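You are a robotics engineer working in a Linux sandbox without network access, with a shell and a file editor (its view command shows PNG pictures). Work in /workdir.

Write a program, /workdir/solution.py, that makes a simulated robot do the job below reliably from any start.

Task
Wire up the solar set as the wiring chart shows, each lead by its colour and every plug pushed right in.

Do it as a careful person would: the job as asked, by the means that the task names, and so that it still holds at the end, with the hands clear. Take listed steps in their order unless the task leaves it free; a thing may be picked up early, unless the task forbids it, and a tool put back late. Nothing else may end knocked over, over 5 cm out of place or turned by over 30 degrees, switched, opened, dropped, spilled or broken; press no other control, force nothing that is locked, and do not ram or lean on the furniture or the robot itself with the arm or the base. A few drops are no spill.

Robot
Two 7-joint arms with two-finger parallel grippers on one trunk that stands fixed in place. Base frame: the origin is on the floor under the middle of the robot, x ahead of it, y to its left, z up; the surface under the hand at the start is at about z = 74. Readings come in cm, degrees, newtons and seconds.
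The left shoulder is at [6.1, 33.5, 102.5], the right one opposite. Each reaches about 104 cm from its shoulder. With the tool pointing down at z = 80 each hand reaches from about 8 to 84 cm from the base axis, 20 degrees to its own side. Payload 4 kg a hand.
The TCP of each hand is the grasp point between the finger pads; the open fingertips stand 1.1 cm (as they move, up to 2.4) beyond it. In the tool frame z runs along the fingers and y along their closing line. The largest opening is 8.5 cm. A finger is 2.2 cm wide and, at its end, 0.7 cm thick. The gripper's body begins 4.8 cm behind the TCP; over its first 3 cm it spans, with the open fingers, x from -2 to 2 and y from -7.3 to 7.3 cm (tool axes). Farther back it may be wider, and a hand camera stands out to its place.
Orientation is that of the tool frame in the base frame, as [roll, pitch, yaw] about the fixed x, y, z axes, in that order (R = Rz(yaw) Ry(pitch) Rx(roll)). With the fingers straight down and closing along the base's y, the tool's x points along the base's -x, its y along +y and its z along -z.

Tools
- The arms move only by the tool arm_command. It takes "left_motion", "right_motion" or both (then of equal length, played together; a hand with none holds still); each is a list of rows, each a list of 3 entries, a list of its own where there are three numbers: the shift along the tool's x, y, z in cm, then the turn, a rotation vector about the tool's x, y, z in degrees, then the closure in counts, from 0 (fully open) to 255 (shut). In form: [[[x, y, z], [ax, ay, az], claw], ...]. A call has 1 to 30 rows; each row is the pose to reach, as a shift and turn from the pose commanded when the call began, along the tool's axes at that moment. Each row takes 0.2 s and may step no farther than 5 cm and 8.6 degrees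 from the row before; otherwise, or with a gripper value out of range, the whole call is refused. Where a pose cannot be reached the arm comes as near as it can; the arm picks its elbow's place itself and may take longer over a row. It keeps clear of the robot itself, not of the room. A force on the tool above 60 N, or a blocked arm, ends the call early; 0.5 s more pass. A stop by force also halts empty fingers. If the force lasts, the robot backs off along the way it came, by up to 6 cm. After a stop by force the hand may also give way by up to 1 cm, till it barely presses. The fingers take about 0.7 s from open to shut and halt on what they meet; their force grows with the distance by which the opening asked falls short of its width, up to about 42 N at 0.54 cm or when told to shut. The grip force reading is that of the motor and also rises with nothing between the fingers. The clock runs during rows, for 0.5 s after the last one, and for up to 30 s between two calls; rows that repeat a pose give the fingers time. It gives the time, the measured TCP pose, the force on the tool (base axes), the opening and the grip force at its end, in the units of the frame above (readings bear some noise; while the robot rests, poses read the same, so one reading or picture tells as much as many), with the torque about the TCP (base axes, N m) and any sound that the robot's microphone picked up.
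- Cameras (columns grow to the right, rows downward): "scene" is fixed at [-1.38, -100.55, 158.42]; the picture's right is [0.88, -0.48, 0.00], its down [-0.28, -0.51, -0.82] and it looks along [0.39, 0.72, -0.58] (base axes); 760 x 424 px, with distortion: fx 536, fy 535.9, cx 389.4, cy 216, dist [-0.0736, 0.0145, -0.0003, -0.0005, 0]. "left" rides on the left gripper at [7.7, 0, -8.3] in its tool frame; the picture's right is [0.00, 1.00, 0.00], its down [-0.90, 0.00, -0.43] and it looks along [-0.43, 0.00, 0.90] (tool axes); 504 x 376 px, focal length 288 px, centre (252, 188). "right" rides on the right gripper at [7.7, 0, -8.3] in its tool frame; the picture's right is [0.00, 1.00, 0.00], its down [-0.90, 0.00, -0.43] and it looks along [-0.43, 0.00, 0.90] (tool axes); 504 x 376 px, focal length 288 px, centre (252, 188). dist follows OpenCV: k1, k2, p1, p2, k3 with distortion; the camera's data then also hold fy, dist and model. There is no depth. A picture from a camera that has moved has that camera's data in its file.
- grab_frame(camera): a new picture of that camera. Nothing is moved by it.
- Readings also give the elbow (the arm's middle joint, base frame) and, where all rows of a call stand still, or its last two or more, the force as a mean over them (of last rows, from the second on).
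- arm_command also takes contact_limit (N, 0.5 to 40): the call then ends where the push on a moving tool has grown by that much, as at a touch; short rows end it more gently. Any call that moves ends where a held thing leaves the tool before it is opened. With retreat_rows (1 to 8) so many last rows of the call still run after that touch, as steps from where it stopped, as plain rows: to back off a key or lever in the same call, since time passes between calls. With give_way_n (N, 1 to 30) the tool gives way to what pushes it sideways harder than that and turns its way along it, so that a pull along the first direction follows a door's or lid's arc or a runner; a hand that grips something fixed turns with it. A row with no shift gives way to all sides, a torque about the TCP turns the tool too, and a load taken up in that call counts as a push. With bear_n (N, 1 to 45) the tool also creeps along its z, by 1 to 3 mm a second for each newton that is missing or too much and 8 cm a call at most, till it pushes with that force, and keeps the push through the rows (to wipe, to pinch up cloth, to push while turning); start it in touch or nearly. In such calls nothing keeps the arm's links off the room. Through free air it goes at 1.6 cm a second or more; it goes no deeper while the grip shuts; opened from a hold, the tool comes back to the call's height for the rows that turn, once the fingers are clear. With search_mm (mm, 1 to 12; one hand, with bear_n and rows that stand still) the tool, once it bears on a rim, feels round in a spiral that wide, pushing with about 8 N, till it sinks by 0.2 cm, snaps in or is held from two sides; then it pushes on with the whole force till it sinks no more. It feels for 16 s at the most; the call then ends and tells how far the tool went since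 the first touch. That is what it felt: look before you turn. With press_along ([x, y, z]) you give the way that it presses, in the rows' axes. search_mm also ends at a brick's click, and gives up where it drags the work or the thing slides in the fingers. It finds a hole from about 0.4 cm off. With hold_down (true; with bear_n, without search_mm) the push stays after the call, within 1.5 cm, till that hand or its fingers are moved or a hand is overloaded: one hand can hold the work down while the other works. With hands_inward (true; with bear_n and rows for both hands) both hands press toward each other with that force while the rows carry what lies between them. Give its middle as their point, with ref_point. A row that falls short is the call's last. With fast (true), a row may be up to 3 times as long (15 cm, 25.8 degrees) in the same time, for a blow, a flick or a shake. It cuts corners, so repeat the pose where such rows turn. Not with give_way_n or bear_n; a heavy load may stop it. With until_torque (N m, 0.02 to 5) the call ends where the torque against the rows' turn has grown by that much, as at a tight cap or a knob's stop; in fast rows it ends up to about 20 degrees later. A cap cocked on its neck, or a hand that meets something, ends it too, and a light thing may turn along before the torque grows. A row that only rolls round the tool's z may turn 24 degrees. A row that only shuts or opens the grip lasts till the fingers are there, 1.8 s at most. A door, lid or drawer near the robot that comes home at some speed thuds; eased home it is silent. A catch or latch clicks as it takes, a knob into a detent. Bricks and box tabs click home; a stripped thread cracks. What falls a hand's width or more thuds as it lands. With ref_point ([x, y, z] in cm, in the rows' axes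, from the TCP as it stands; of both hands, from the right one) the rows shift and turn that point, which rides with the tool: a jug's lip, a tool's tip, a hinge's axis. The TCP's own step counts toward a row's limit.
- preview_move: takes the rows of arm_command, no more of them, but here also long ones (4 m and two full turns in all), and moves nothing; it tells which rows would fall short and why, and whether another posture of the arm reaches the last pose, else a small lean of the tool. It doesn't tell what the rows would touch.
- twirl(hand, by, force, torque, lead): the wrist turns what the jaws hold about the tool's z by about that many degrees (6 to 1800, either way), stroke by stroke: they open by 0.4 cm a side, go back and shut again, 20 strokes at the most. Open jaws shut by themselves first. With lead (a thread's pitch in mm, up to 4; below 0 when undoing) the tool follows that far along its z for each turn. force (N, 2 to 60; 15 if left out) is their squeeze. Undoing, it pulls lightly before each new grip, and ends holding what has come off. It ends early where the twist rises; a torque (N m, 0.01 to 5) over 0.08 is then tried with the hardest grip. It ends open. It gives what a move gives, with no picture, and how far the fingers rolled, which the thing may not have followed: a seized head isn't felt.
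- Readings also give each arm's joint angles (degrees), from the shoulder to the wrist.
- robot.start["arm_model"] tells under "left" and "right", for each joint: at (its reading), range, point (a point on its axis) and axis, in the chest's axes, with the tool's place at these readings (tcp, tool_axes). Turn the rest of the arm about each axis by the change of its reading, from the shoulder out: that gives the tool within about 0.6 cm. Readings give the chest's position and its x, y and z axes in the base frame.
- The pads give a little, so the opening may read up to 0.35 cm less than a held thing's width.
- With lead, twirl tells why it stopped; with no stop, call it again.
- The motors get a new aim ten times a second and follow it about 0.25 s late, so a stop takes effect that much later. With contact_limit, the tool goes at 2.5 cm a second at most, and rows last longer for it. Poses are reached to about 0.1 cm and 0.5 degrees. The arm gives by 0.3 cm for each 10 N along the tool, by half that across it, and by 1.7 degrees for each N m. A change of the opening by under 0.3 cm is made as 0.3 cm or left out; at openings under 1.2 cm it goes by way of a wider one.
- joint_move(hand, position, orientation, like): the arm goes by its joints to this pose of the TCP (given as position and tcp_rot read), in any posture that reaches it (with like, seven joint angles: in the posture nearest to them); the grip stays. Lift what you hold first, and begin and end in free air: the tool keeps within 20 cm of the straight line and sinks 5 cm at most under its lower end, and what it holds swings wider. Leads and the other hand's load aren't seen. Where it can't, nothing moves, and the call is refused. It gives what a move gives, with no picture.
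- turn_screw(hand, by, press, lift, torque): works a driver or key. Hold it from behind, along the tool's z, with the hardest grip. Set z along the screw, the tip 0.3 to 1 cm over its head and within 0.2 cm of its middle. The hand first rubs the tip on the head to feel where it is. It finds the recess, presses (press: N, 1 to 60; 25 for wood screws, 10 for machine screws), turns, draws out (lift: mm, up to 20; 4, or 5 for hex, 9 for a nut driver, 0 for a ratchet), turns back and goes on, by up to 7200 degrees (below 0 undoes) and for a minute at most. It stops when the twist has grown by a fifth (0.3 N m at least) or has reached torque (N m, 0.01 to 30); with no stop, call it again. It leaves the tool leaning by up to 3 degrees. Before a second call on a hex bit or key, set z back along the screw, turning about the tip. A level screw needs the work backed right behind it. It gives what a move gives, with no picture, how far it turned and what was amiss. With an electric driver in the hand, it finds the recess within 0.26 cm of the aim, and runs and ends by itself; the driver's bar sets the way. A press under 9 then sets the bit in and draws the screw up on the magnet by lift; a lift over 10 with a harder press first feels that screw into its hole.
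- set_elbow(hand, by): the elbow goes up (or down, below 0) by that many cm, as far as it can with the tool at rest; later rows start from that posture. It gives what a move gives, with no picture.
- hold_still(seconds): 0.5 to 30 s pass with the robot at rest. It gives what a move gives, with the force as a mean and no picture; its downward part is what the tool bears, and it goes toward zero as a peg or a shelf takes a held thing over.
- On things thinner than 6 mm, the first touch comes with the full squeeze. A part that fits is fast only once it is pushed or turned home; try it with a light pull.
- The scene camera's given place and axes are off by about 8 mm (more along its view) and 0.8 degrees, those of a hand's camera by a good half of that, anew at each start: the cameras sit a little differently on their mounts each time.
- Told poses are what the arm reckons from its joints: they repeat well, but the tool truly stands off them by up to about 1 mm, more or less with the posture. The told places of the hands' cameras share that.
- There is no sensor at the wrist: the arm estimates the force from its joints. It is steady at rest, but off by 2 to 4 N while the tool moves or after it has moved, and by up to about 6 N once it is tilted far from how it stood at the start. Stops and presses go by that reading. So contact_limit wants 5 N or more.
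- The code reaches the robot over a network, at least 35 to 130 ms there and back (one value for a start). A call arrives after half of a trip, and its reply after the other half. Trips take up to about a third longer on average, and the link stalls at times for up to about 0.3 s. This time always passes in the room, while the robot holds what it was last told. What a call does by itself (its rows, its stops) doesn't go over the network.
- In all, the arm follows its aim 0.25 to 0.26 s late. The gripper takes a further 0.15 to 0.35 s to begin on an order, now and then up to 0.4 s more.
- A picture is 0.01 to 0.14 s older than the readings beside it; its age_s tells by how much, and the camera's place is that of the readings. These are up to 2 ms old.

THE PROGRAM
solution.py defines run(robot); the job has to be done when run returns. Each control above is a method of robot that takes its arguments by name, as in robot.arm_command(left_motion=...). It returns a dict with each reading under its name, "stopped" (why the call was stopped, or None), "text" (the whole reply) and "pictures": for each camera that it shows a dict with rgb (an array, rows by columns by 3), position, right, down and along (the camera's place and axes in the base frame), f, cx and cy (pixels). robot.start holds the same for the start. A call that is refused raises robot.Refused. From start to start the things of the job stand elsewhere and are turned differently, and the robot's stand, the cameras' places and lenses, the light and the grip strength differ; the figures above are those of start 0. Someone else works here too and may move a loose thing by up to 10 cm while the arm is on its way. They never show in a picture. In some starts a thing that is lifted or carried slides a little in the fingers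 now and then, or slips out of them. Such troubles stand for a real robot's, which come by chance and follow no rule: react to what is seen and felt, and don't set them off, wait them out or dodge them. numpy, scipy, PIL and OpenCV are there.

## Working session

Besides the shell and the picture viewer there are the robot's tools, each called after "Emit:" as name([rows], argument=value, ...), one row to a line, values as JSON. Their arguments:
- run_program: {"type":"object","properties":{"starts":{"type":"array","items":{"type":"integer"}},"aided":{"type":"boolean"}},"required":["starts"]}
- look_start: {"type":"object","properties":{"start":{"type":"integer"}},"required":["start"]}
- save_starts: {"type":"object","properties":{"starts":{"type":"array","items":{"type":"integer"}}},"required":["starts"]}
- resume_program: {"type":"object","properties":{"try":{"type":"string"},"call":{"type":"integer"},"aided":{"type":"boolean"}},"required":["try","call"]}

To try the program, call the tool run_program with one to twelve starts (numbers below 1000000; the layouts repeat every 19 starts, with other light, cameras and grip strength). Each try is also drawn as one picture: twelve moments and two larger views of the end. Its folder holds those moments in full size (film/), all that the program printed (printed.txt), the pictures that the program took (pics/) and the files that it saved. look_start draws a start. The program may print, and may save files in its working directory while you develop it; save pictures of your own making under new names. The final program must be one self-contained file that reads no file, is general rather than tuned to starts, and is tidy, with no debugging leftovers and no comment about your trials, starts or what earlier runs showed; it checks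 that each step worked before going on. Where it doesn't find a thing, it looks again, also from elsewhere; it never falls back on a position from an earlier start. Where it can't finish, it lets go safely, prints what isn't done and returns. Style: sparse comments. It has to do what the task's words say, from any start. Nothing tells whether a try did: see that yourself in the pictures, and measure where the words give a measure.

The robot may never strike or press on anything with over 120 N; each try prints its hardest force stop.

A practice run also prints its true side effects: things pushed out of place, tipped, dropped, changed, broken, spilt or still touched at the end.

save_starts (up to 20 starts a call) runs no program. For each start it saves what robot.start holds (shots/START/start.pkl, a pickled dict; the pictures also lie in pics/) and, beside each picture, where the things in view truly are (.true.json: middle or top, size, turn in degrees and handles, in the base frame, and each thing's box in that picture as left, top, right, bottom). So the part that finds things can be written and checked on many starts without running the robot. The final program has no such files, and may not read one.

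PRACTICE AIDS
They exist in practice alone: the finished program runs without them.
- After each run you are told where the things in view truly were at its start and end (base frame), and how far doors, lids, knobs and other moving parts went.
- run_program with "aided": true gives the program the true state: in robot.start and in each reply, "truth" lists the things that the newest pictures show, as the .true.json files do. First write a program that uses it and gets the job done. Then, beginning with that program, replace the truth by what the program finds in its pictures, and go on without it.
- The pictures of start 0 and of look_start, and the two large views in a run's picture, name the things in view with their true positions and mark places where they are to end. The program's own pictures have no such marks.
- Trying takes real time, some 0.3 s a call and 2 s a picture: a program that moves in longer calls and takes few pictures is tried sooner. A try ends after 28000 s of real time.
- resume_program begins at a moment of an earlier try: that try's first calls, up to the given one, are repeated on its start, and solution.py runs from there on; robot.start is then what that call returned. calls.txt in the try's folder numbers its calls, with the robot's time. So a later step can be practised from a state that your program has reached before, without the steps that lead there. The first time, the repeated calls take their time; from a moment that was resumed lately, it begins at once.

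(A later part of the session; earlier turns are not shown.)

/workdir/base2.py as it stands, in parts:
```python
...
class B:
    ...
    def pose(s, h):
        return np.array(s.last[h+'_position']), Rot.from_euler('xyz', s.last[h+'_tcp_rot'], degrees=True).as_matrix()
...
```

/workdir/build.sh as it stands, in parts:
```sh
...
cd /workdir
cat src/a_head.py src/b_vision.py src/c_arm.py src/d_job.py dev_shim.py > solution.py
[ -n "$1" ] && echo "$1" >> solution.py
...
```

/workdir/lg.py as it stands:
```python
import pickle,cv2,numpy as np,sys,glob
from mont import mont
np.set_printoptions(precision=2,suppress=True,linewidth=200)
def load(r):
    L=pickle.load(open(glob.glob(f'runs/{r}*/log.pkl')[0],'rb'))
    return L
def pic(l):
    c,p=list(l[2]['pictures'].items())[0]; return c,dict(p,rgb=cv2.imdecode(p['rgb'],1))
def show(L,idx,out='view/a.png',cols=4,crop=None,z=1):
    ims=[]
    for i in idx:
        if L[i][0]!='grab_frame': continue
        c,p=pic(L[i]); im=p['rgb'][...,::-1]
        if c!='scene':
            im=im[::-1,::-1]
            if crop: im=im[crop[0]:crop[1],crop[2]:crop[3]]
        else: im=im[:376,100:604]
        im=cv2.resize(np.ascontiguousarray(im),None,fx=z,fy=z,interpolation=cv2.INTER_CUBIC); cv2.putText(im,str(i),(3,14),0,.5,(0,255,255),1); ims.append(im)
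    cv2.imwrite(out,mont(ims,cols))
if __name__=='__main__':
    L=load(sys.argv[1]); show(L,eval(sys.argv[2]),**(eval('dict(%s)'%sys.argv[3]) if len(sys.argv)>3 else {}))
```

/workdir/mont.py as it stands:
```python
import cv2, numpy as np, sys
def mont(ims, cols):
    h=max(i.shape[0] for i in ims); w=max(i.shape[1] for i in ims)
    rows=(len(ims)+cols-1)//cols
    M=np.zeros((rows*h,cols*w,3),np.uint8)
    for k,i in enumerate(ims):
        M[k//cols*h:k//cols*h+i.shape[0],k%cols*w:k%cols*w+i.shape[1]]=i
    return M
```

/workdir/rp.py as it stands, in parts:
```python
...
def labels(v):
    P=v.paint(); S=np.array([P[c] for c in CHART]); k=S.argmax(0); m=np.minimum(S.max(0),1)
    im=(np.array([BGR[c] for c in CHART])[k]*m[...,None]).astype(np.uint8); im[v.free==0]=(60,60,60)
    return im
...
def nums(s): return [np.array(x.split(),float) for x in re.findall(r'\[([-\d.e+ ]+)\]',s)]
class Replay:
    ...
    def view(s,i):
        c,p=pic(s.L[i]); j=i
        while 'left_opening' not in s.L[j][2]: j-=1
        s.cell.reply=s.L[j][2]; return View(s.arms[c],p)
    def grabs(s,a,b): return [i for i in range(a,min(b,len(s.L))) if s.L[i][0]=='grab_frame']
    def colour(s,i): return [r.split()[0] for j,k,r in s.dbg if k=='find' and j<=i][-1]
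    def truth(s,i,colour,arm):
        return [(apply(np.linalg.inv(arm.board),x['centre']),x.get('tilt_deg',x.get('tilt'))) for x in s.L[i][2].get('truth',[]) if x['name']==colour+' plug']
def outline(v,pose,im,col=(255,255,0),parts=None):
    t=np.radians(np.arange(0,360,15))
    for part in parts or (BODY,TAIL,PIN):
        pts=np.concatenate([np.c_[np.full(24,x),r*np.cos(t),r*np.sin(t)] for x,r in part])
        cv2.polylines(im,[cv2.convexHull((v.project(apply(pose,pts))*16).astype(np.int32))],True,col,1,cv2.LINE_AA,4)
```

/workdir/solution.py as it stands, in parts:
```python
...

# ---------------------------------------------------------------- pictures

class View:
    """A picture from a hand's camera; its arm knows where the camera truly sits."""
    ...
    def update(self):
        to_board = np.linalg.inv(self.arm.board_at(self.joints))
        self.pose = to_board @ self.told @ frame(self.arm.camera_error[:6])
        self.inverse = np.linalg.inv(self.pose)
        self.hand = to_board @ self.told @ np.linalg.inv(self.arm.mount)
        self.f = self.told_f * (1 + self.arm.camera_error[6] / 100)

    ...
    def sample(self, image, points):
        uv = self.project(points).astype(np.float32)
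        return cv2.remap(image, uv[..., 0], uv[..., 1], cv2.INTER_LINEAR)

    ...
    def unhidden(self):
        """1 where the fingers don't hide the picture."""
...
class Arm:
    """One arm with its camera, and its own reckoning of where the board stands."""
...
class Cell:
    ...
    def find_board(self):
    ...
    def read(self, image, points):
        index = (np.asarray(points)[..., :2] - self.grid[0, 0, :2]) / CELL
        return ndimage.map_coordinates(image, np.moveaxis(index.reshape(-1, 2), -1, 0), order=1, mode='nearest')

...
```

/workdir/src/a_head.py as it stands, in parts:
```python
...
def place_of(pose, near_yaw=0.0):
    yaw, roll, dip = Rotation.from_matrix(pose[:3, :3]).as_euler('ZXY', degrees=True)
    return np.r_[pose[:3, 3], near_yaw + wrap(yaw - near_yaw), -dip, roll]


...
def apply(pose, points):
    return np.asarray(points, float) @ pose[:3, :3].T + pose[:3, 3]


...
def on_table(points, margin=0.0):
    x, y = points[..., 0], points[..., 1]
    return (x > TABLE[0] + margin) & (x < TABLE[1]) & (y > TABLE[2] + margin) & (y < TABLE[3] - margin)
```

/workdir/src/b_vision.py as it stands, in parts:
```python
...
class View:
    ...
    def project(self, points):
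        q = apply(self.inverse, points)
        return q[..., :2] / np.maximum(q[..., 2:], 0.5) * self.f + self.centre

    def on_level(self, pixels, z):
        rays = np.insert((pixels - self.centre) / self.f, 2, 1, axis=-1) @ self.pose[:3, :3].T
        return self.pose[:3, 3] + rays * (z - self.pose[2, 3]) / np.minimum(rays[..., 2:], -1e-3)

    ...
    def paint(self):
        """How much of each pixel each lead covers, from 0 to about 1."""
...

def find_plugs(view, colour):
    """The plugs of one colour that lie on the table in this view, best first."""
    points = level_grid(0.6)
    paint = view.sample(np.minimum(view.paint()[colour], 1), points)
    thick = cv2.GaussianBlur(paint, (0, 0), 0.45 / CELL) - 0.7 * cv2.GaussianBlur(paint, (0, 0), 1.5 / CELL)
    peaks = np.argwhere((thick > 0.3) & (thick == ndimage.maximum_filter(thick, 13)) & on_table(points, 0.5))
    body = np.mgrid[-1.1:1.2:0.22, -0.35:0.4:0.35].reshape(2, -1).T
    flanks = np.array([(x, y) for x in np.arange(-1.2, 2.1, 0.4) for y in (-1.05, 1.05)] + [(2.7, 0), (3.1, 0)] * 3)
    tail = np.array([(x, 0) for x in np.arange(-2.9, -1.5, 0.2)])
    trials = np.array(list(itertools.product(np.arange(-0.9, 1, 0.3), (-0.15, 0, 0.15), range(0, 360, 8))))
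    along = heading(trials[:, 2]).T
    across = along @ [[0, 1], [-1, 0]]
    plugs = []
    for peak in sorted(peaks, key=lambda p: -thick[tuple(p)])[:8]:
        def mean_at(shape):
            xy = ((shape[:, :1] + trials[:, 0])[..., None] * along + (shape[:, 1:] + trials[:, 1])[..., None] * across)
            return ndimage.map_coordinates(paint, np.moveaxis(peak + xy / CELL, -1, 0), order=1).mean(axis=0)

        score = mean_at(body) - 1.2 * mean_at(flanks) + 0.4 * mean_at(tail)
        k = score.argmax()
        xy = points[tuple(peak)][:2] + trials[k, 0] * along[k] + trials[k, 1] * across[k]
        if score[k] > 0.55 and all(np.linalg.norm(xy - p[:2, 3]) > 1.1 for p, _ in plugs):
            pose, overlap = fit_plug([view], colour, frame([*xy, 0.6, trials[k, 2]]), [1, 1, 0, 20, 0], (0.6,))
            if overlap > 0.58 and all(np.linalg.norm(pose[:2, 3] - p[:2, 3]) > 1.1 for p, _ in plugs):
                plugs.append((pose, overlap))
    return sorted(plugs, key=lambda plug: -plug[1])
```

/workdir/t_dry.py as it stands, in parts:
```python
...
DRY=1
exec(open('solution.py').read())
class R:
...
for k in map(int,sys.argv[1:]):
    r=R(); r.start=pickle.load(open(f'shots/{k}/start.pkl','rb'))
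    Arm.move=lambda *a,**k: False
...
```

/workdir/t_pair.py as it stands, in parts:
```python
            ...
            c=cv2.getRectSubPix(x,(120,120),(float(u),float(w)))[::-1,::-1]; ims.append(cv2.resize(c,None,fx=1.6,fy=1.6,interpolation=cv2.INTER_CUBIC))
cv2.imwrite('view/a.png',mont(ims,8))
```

```bash
cd /workdir && cat > t_see.py <<'E'
from rp import *
# usage: run:call ... shows picture + labels for last grab at or before call
ims=[]
for a in sys.argv[1:]:
    r,i=a.split(':'); r=r if '_' in r else RUN+'_start'+r; RUN=r.split('_')[0]; R=Replay(r); g=R.grabs(0,int(i)+1)[-1]; v=R.view(g); col=R.colour(g+1)
    im=v.rgb[...,::-1].copy(); lab=labels(v); P=find_plugs(v,col)
    for p,o in P: outline(v,p,lab)
    print(a,g,col,[np.r_[place_of(p)[[0,1,3]].round(1),round(o,2)].tolist() for p,o in P],'true',[c.round(1).tolist() for c,t in R.truth(g,col,v.arm)])
    for x in (im,lab):
        x=np.ascontiguousarray(x[::-1,::-1][60:]); cv2.putText(x,f'{r[-2:]}:{g}',(3,14),0,.5,(0,255,255),1); ims.append(x)
cv2.imwrite('view/a.png',mont(ims,4))
E
grep -h -E "find black" runs/011_start{0,1,6}/dbg.txt | cut -c1-110 | awk 'NR<6||(NR>26&&NR<31)||(NR>47&&NR<51)'; grep -h "find red" runs/011_start5/dbg.txt | head -3;  grep -h "find green" runs/011_start3/dbg.txt | head -3; grep -h -B3 unwound runs/011_start{1,2,4,7}/dbg.txt | cut -c1-150
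```

```text
[189] find black -71.12 [ -1.3 -79. -89. 0.73] [ -7.2 -64.8 99. 0.73] [ -1.3 -75.2 90.7 0.71]
[218] find black -68.2 [-11.8 -66.6 86.9 0.63]
[223] find black -40
[226] find black -10
[229] find black -70
[171] find black -54.1 [ -9.6 -58.7 -116.5 0.64]
[174] find black -40 [ -9.7 -58.9 -115.6 0.63]
[177] find black -10 [ -9.7 -58.9 -118.8 0.67]
[208] find black -44.05
[199] find black -71.05
[202] find black -40 [ -3.1 -64.1 -109.2 0.59]
[207] find black -10
[302] find red -46.0 [-26.7 -39.3 89.8 0.87] [-22.8 -39.3 90.7 0.84]
[328] find red -44.88 [ -6.4 -22.5 -176.9 0.61] [ -9. -22.5 3. 0.59]
[331] find red -40 [ -6.5 -22.1 1.8 0.61]
[195] find green -65.95 [-10.2 -57. 87.9 0.86] [-15.2 -56.9 93.3 0.86]
[226] find green -64.6
[229] find green -40
[369] push 7 [-0.67 0.01 0.12 -0.2 -0.19 0.16] [-11.1 -0.2 2.1] False 1.2
[370] push 13 [-0.58 0.01 0.14 -0.2 -0.59 0.16] [-16.2 -0.9 2.09] False 1.2
[371] push 19 [-0.07 0.03 0.12 -0.32 -0.09 0.06] [-19.2 0.01 0.2 ] True 1.2
[376] unwound right [ 2.9 -9. 19.6 103.5 2.9 84.8 151. ]
--
[233] push 7 [-0.54 0.07 0.07 -0.77 0.3 -0.96] [-8.2 0.39 0.82] False 1.19
[234] push 13 [-0.29 0.06 0.11 -0.88 -0. -1.06] [-12.4 -0.11 0.03] False 1.19
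[235] push 19 [ 0.05 0.04 0.13 -1.08 -0.1 -1.06] [-22.2 -0.92 1.05] True 1.19
[240] unwound right [ -1.3 -8.5 16.2 103.2 2.4 85.1 152.2]
--
[469] hover [-21.24 -2.36 0.6 78.82 -0. 0. ] [-21.26 -2.47 0.78 78.82 1.28 0. ] 0.84 0.0
[472] gripped 1.21 44.0 [-0.36 -0.09 -0.3 0.08 12.26 -0.12] [-0. -0.2 -1. ]
[475] carried True 1.21 [-0.5 -0.1 -0.3] 723.4
[482] unwound left [-15.1 -7.9 4.9 103. 0.5 84.8 155.1]
--
[248] push 7 [-0.6 -0.06 0.19 0.06 -0.27 -0.04] [-10.7 0.8 1.3] False 1.15
[249] push 13 [-0.5 -0.06 0.17 -0.02 -0.17 0.06] [-15.6 1.7 0.9] False 1.15
[250] push 19 [-0.07 -0.04 0.19 -0.18 -0.17 -0.23] [-18.8 1.31 0.1 ] True 1.15
[255] unwound left [-11.6 -8.1 7.8 103.3 1. 84.6 154.4]
```

```bash
cd /workdir && python3 t_see.py 011_start0:218 1:171 6:199 5:328 3:226 0:312
```

```text
011_start0:218 218 black [[-11.8, -66.6, 86.9, 0.63]] true [[-1.2, -41.8, 5.1], [-11.7, -67.4, 1.5]]
1:171 171 black [[-9.6, -58.7, -116.5, 0.64]] true [[-1.4, -41.8, 4.9], [-9.8, -58.8, 1.0]]
6:199 199 black [] true [[-6.5, -63.5, 0.6], [-3.3, -64.3, 0.6]]
5:328 328 red [[-6.4, -22.5, -176.9, 0.62], [-2.9, -22.2, 3.3, 0.61], [-9.0, -22.6, 3.0, 0.59], [-10.7, -22.6, 1.9, 0.58]] true [[-1.3, -24.1, 5.0], [-32.3, -24.7, -17.6]]
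3:226 226 green [] true []
0:312 312 red [[-13.5, -47.6, 88.4, 0.63], [-13.7, -52.1, 91.6, 0.62]] true [[-14.7, -43.2, 0.8], [-13.5, -42.5, 0.7]]
```

View /workdir/view/a.png

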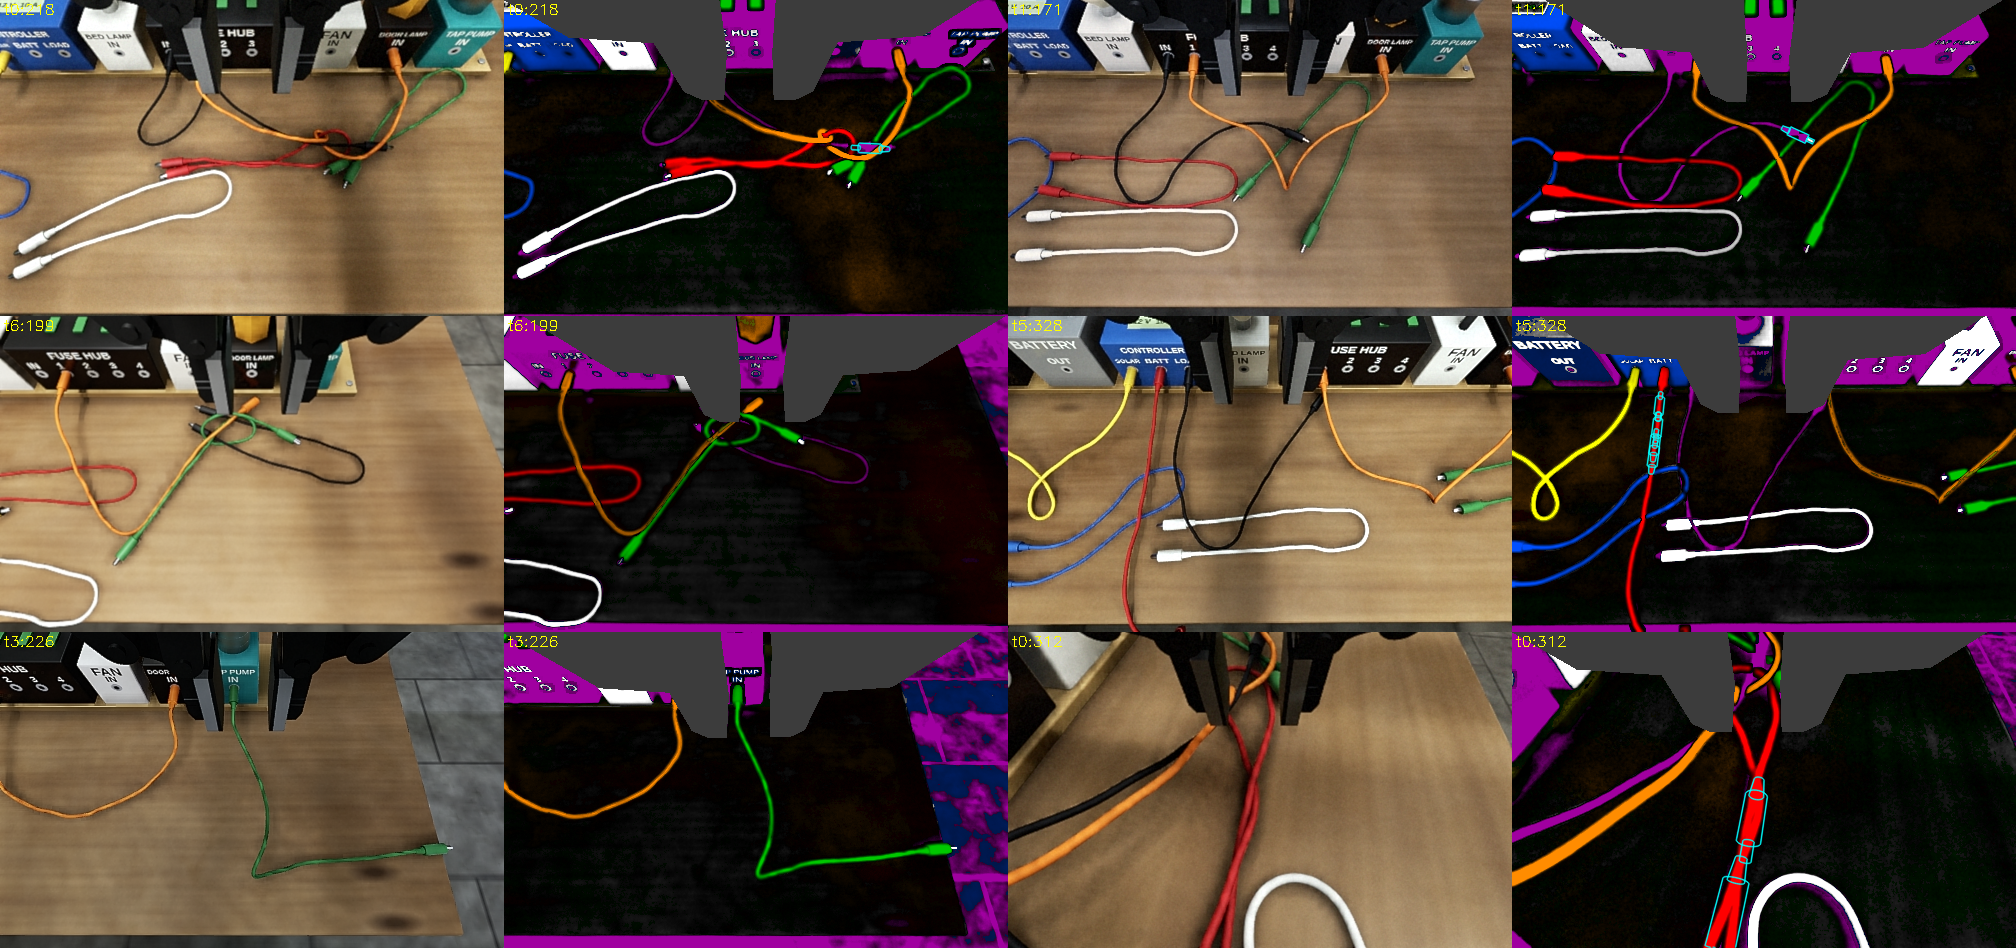

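```bash
cd /workdir && cat > t_ortho.py <<'E'
import pickle,sys
DRY=1
exec(open('solution.py').read())
def dbg(*a): pass
from mont import mont
class R: Refused=KeyError
ims=[]
for k in range(19):
    r=R(); r.start=pickle.load(open(f'shots/{k}/start.pkl','rb'))
    Arm.move=lambda *a,**k: False
    c=Cell(r); views=[View(a,r.start['pictures'][a.side]) for a in c.arms]; c.find_board()
    x,y=np.meshgrid(np.arange(1,-32,-0.17),np.arange(14,-88,-0.17),indexing='ij'); G=np.stack([x,y,0*x+.3],-1)
    out=np.zeros(x.shape+(3,),np.uint8); best=np.full(x.shape,1e9)
    for v in views:
        v.update(); ok=v.sample(v.unhidden(),G)>.99; d=np.where(ok,np.linalg.norm(G-v.pose[:3,3],axis=-1),1e9); m=d<best
        out[m]=v.sample(v.rgb,G)[m]; best=np.minimum(best,d)
    out=np.ascontiguousarray(out[...,::-1]); cv2.putText(out,str(k),(3,16),0,.6,(0,255,255),2); ims.append(out)
cv2.imwrite('view/a.png',mont(ims,3))
E
python3 t_ortho.py
```

```text
(no output)
```

View /workdir/view/a.png

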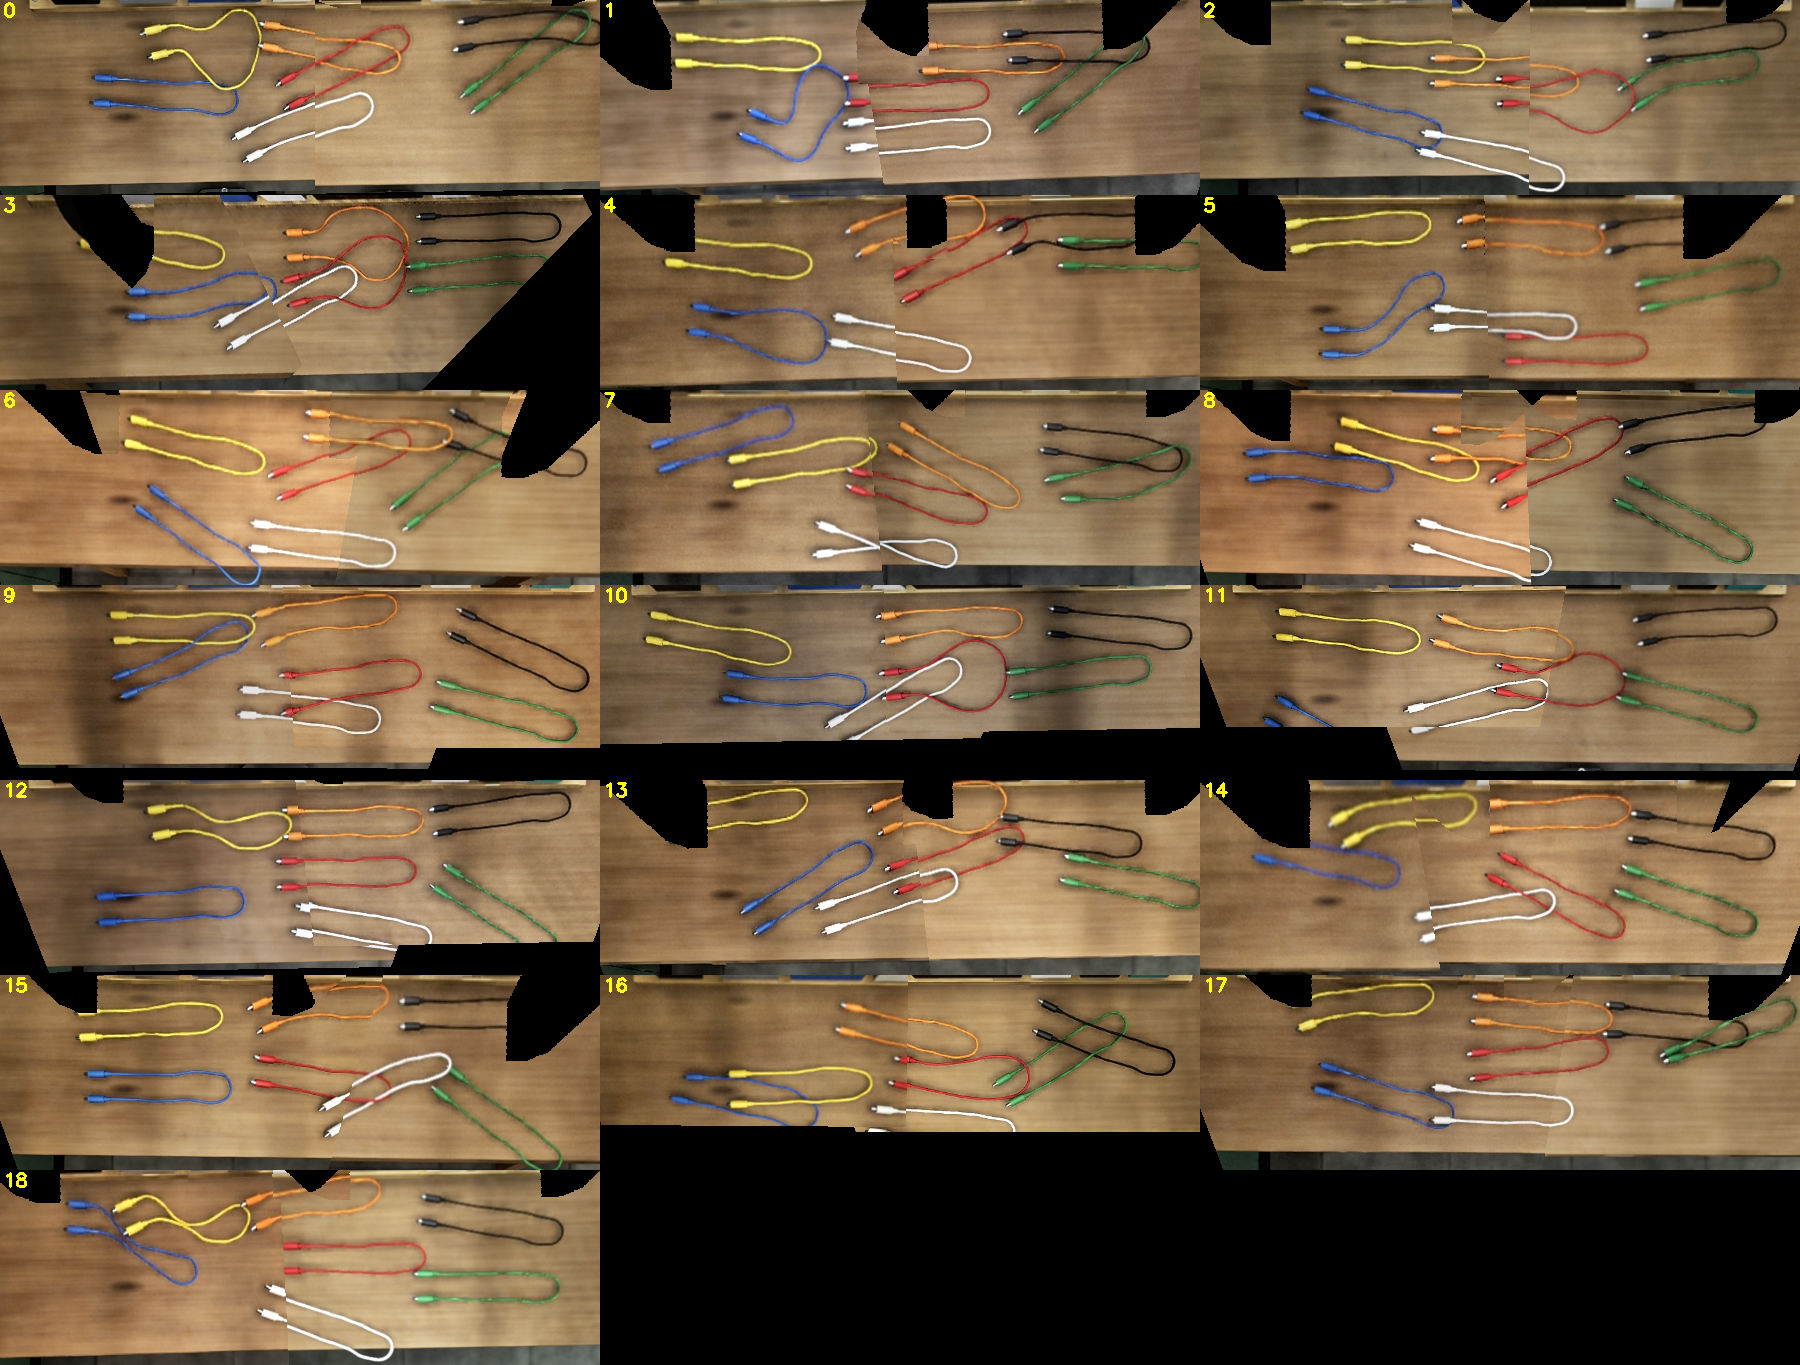

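```bash
cd /workdir && cat > t_lay.py <<'E'
from rp import *
for r in sys.argv[1:]:
    R=Replay(r); out=[]
    for n,(i,k,t) in enumerate(R.dbg):
        if k=='plan': side=t.split()[1]; N=nums(t); sock=t.split(']')[-1].strip()
        if k=='carried' and len(N)==3 and sock!='None':
            col=R.colour(i); a=R.arms[side]
            def far(j):
                T=R.truth(j,col,a)
                return min(T,key=lambda x:x[0][2])[0] if len(T)==2 else None
            js=[j for j in range(i-6,i+1) if R.L[j][0]=='arm_command']
            zs=[R.L[j][2][side+'_position'][2] for j in js]; top=js[int(np.argmax(zs))]
            nxt=[(j,tt) for j,kk,tt in R.dbg if kk=='find' and j>i]
            f=far(top); e=far(nxt[0][0]) if nxt else None
            if e is None and nxt and nums(nxt[0][1]): e=nums(nxt[0][1])[0][:2]
            print(r[-1],col[:3],'from',N[0][:2],'spot',N[1],'goal',N[2][1],'top',None if f is None else f.round(),'end',None if e is None else (e[:2]-N[1]).round())
E
python3 t_lay.py 011_start{0,1,2,3,4,5,6,7}
```

```text
0 yel from [ -8. -14.] spot [-21.   2.] goal -20.0 top [-23.   6.   2.] end [-1.  3.]
0 ora from [ -7. -32.] spot [-23. -19.] goal -45.0 top None end [ 5. -9.]
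0 bla from [ -7. -65.] spot [-21. -60.] goal -42.0 top [-11. -68.   2.] end [ 9. -7.]
0 gre from [-15. -64.] spot [-18. -92.] goal -78.0 top None end [0. 4.]
0 blu from [-22. -20.] spot [-18. -70.] goal -56.0 top [-18. -76.   2.] end [-1. -4.]
1 yel from [-10.  -1.] spot [-18.  -2.] goal -20.0 top [-15.  -4.   2.] end [ 1. -4.]
1 ora from [ -6. -42.] spot [-23. -67.] goal -45.0 top None end [10.  6.]
1 bla from [-13. -51.] spot [-23. -68.] goal -42.0 top [-13. -56.   2.] end [13.  9.]
1 red from [-17. -29.] spot [-18.   2.] goal -12.0 top [-20.   1.   2.] end [-4. -3.]
1 red from [-14. -13.] spot [-18.   2.] goal -12.0 top [-20.   1.   2.] end [-3. -3.]
1 gre from [-22. -60.] spot [-18. -92.] goal -78.0 top None end [3. 2.]
1 blu from [-22. -11.] spot [-18. -44.] goal -62.0 top [-17. -50.   2.] end [-0. -2.]
2 yel from [-10. -12.] spot [-18.   6.] goal -20.0 top [-16.   2.   2.] end [ 2. -8.]
2 ora from [-13. -21.] spot [-15. -27.] goal -45.0 top None end [0. 0.]
2 red from [-19. -35.] spot [-18.   6.] goal -12.0 top [-16. -10.   3.] end [ -0. -18.]
2 gre from [-16. -61.] spot [-18. -34.] goal -52.0 top None end [2. 5.]
2 blu from [-21. -25.] spot [-18. -36.] goal -62.0 top [-12. -18.   4.] end [ 3. 14.]
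3 ora from [ -9. -36.] spot [-21. -59.] goal -45.0 top None end [4. 9.]
3 bla from [ -7. -59.] spot [-23. -46.] goal -28.0 top [-13. -48.   2.] end [ 9. -2.]
3 red from [-15. -52.] spot [-21. -46.] goal -24.0 top [-14. -50.   2.] end [ 7. -4.]
3 gre from [-10. -57.] spot [-18. -92.] goal -78.0 top None end None
3 blu from [-20. -10.] spot [-15. -74.] goal -56.0 top [-14. -77.   2.] end [2. 2.]
4 yel from [-10.   1.] spot [-12.  -6.] goal -20.0 top [-9. -4.  2.] end [ 1. -1.]
4 ora from [ -8. -31.] spot [-18. -63.] goal -45.0 top None end [-1.  7.]
4 bla from [ -8. -57.] spot [-18. -46.] goal -28.0 top [ -7. -47.   2.] end [ 9. -5.]
4 red from [-24. -54.] spot [-18. -46.] goal -24.0 top [-17. -39.   2.] end [ 1. 11.]
4 gre from [ -7. -66.] spot [-18. -92.] goal -78.0 top None end [12. 30.]
4 gre from [ -7. -62.] spot [-18. -92.] goal -78.0 top None end None
4 blu from [-22. -20.] spot [-18. -48.] goal -62.0 top [-22. -42.   2.] end [-6.  6.]
5 yel from [-8. -4.] spot [-18.  -2.] goal -20.0 top [-17.  -4.   2.] end [ 1. -4.]
5 ora from [ -7. -33.] spot [-12. -31.] goal -45.0 top None end [ 3. -4.]
5 ora from [ -9. -35.] spot [-12. -31.] goal -45.0 top None end [  1. -14.]
5 ora from [-11. -45.] spot [-21. -71.] goal -45.0 top None end [ 4. -3.]
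5 bla from [ -8. -57.] spot [-12. -42.] goal -28.0 top [ -7. -47.   2.] end [ 4. -7.]
5 red from [-27. -40.] spot [-18.  -2.] goal -24.0 top [-26.  -9.   3.] end [-14. -23.]
5 gre from [-17. -63.] spot [-18. -70.] goal -52.0 top None end [2. 8.]
5 blu from [-22. -16.] spot [-18. -74.] goal -56.0 top [-19. -78.   2.] end [-0. -0.]
6 yel from [-9. -9.] spot [-18. -46.] goal -20.0 top [-16. -40.   2.] end [1. 8.]
6 ora from [ -7. -41.] spot [-18. -23.] goal -45.0 top None end [  1. -22.]
6 ora from [-17. -45.] spot [-18. -71.] goal -45.0 top None end [ 2. 11.]
6 red from [-17. -33.] spot [-15. -29.] goal -11.0 top [-11. -30.   2.] end [3. 1.]
6 gre from [-22. -56.] spot [-18. -70.] goal -52.0 top None end [9. 8.]
6 blu from [-21. -11.] spot [-15. -45.] goal -63.0 top [-15. -24.   5.] end [-3. 20.]
7 yel from [-15. -11.] spot [-18.  -2.] goal -20.0 top [-16.  -5.   2.] end [ 2. -6.]
7 ora from [-10. -36.] spot [-15. -19.] goal -45.0 top None end [-1. -8.]
7 bla from [-10. -63.] spot [-21. -60.] goal -42.0 top [-16. -61.   2.] end [6. 1.]
7 red from [-16. -30.] spot [-18.   2.] goal -12.0 top [-19.  -9.   2.] end [ 10. -20.]
7 gre from [-19. -65.] spot [-18. -70.] goal -52.0 top None end [ 5. 12.]
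7 blu from [-12.   2.] spot [-18. -45.] goal -63.0 top [-24. -47.   2.] end [-2. -1.]
```

```bash
cd /workdir && export OMP_NUM_THREADS=1 OPENBLAS_NUM_THREADS=1 && cat > mk_cand.py <<'E'
from rp import *
import rp
src=open('src/b_vision.py').read(); a=src.index('def find_plugs'); exec(src[a:].replace('overlap > 0.58','overlap > 0.45').replace('score[k] > 0.55','score[k] > 0.4').replace('thick > 0.3','thick > 0.25'))
C=[];M=[]
for r in sys.argv[2:]:
    R=Replay(r); seen=set()
    for i,k,t in R.dbg:
        if k not in('find','hover'): continue
        g=R.grabs(0,i+1)[-1]; v=R.view(g); key=tuple((place_of(v.hand)[:4]/3).round())+(R.colour(i),)
        if key in seen: continue
        seen.add(key)
        for col in ('yellow','red','black','white','blue'):
            if k=='hover' and col!=R.colour(i): continue
            T=[c for c,_ in R.truth(g,col,v.arm)]
            P=find_plugs(v,col); paint=np.minimum(v.paint()[col],1); used=set()
            for p,o in P:
                d=[np.linalg.norm(v.on_level(v.project(c),0.6)[:2]-p[:2,3]) for c in T]
                lab=-1 if len(T)<2 else 0
                if d and min(d)<1.0: lab=1 if T[np.argmin(d)][2]<2 else -1; used.add(np.argmin(d))
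                G=np.moveaxis(np.mgrid[-4:4.01:.2,-2:2.01:.2,0:1],0,-1)[:,:,0]
                C.append(dict(run=r,g=g,k=k,col=col,o=o,lab=lab,place=place_of(p),paint=v.sample(paint,apply(p,G)).astype(np.float16),rgb=v.sample(v.rgb,apply(p,G)),wood=v.arm.wood))
            for n,c in enumerate(T):
                if n not in used and c[2]<2 and on_table(c,1) and v.sample(v.table.astype(np.float32),c+np.array([[[0,2,0],[0,-2,0],[2,0,0],[-2,0,0]]])).min()>.9:
                    G=np.moveaxis(np.mgrid[-4:4.01:.2,-4:4.01:.2,0:1],0,-1)[:,:,0]+c
                    M.append(dict(run=r,g=g,k=k,col=col,c=c,paint=v.sample(paint,G).astype(np.float16),rgb=v.sample(v.rgb,G)))
pickle.dump((C,M),open(sys.argv[1],'wb'))
E
(python3 mk_cand.py candA.pkl 011_start{0,1,2,3} & python3 mk_cand.py candB.pkl 011_start{4,5,6,7}; wait) 2>&1 | tail -5
cat > t_cand.py <<'E'
import pickle,numpy as np,collections,cv2
from mont import mont
np.set_printoptions(precision=2,suppress=True,linewidth=200)
C=[];M=[]
for f in('candA.pkl','candB.pkl'):
    c,m=pickle.load(open(f,'rb')); C+=c; M+=m
for c in C:
    P=c['paint'].astype(float)
    c['ahead']=P[30:37,6:15].max(axis=1).min(); c['ah2']=P[30:37,7:14].mean(); c['tail']=P[3:12,6:15].max(axis=1).mean(); c['body']=P[15:26,9:12].mean()
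if __name__=='__main__':
  for col in('yellow','red','black','white','blue'):
    for lab in(1,0):
        X=[c for c in C if c['col']==col and c['lab']==lab]
        if X: print(col,lab,len(X),*[f"{k} {np.percentile([c[k] for c in X],[2,10,50] if lab else [50,90,99])}" for k in('o','tail','body')],'ahead',np.percentile([c['ahead'] for c in X],[90,97] if lab else [10,30,50]))
  print(collections.Counter((m['col'],m['k']) for m in M))
E
python3 t_cand.py
```

```text
yellow 1 71 o [0.71 0.77 0.84] tail [0.49 0.59 1.  ] body [0.44 0.49 1.  ] ahead [0.04 0.06]
yellow 0 695 o [0.58 0.65 0.71] tail [1. 1. 1.] body [0.86 0.95 0.98] ahead [0.   0.01 0.32]
red 1 156 o [0.52 0.55 0.86] tail [0.29 0.77 0.94] body [0.82 0.91 1.  ] ahead [0.02 0.05]
red 0 775 o [0.57 0.63 0.72] tail [0.97 1.   1.  ] body [0.76 0.9  0.99] ahead [0.   0.04 0.64]
black 1 134 o [0.52 0.59 0.74] tail [0.05 0.21 0.7 ] body [0.5  0.81 0.98] ahead [0. 0.]
black 0 172 o [0.53 0.68 0.75] tail [0.89 1.   1.  ] body [0.66 0.84 0.94] ahead [0. 0. 0.]
white 1 284 o [0.6  0.78 0.83] tail [0.68 0.9  1.  ] body [0.78 0.92 1.  ] ahead [0.03 0.04]
white 0 447 o [0.48 0.56 0.64] tail [1. 1. 1.] body [0.8  0.94 0.99] ahead [0.   0.08 0.93]
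blue 1 174 o [0.68 0.77 0.85] tail [0.19 0.7  0.91] body [0.63 0.74 1.  ] ahead [0. 0.]
blue 0 347 o [0.48 0.55 0.69] tail [0.78 0.99 1.  ] body [0.63 0.78 0.87] ahead [0. 0. 0.]
Counter({('red', 'find'): 20, ('black', 'find'): 16, ('white', 'find'): 10, ('white', 'hover'): 2})
```

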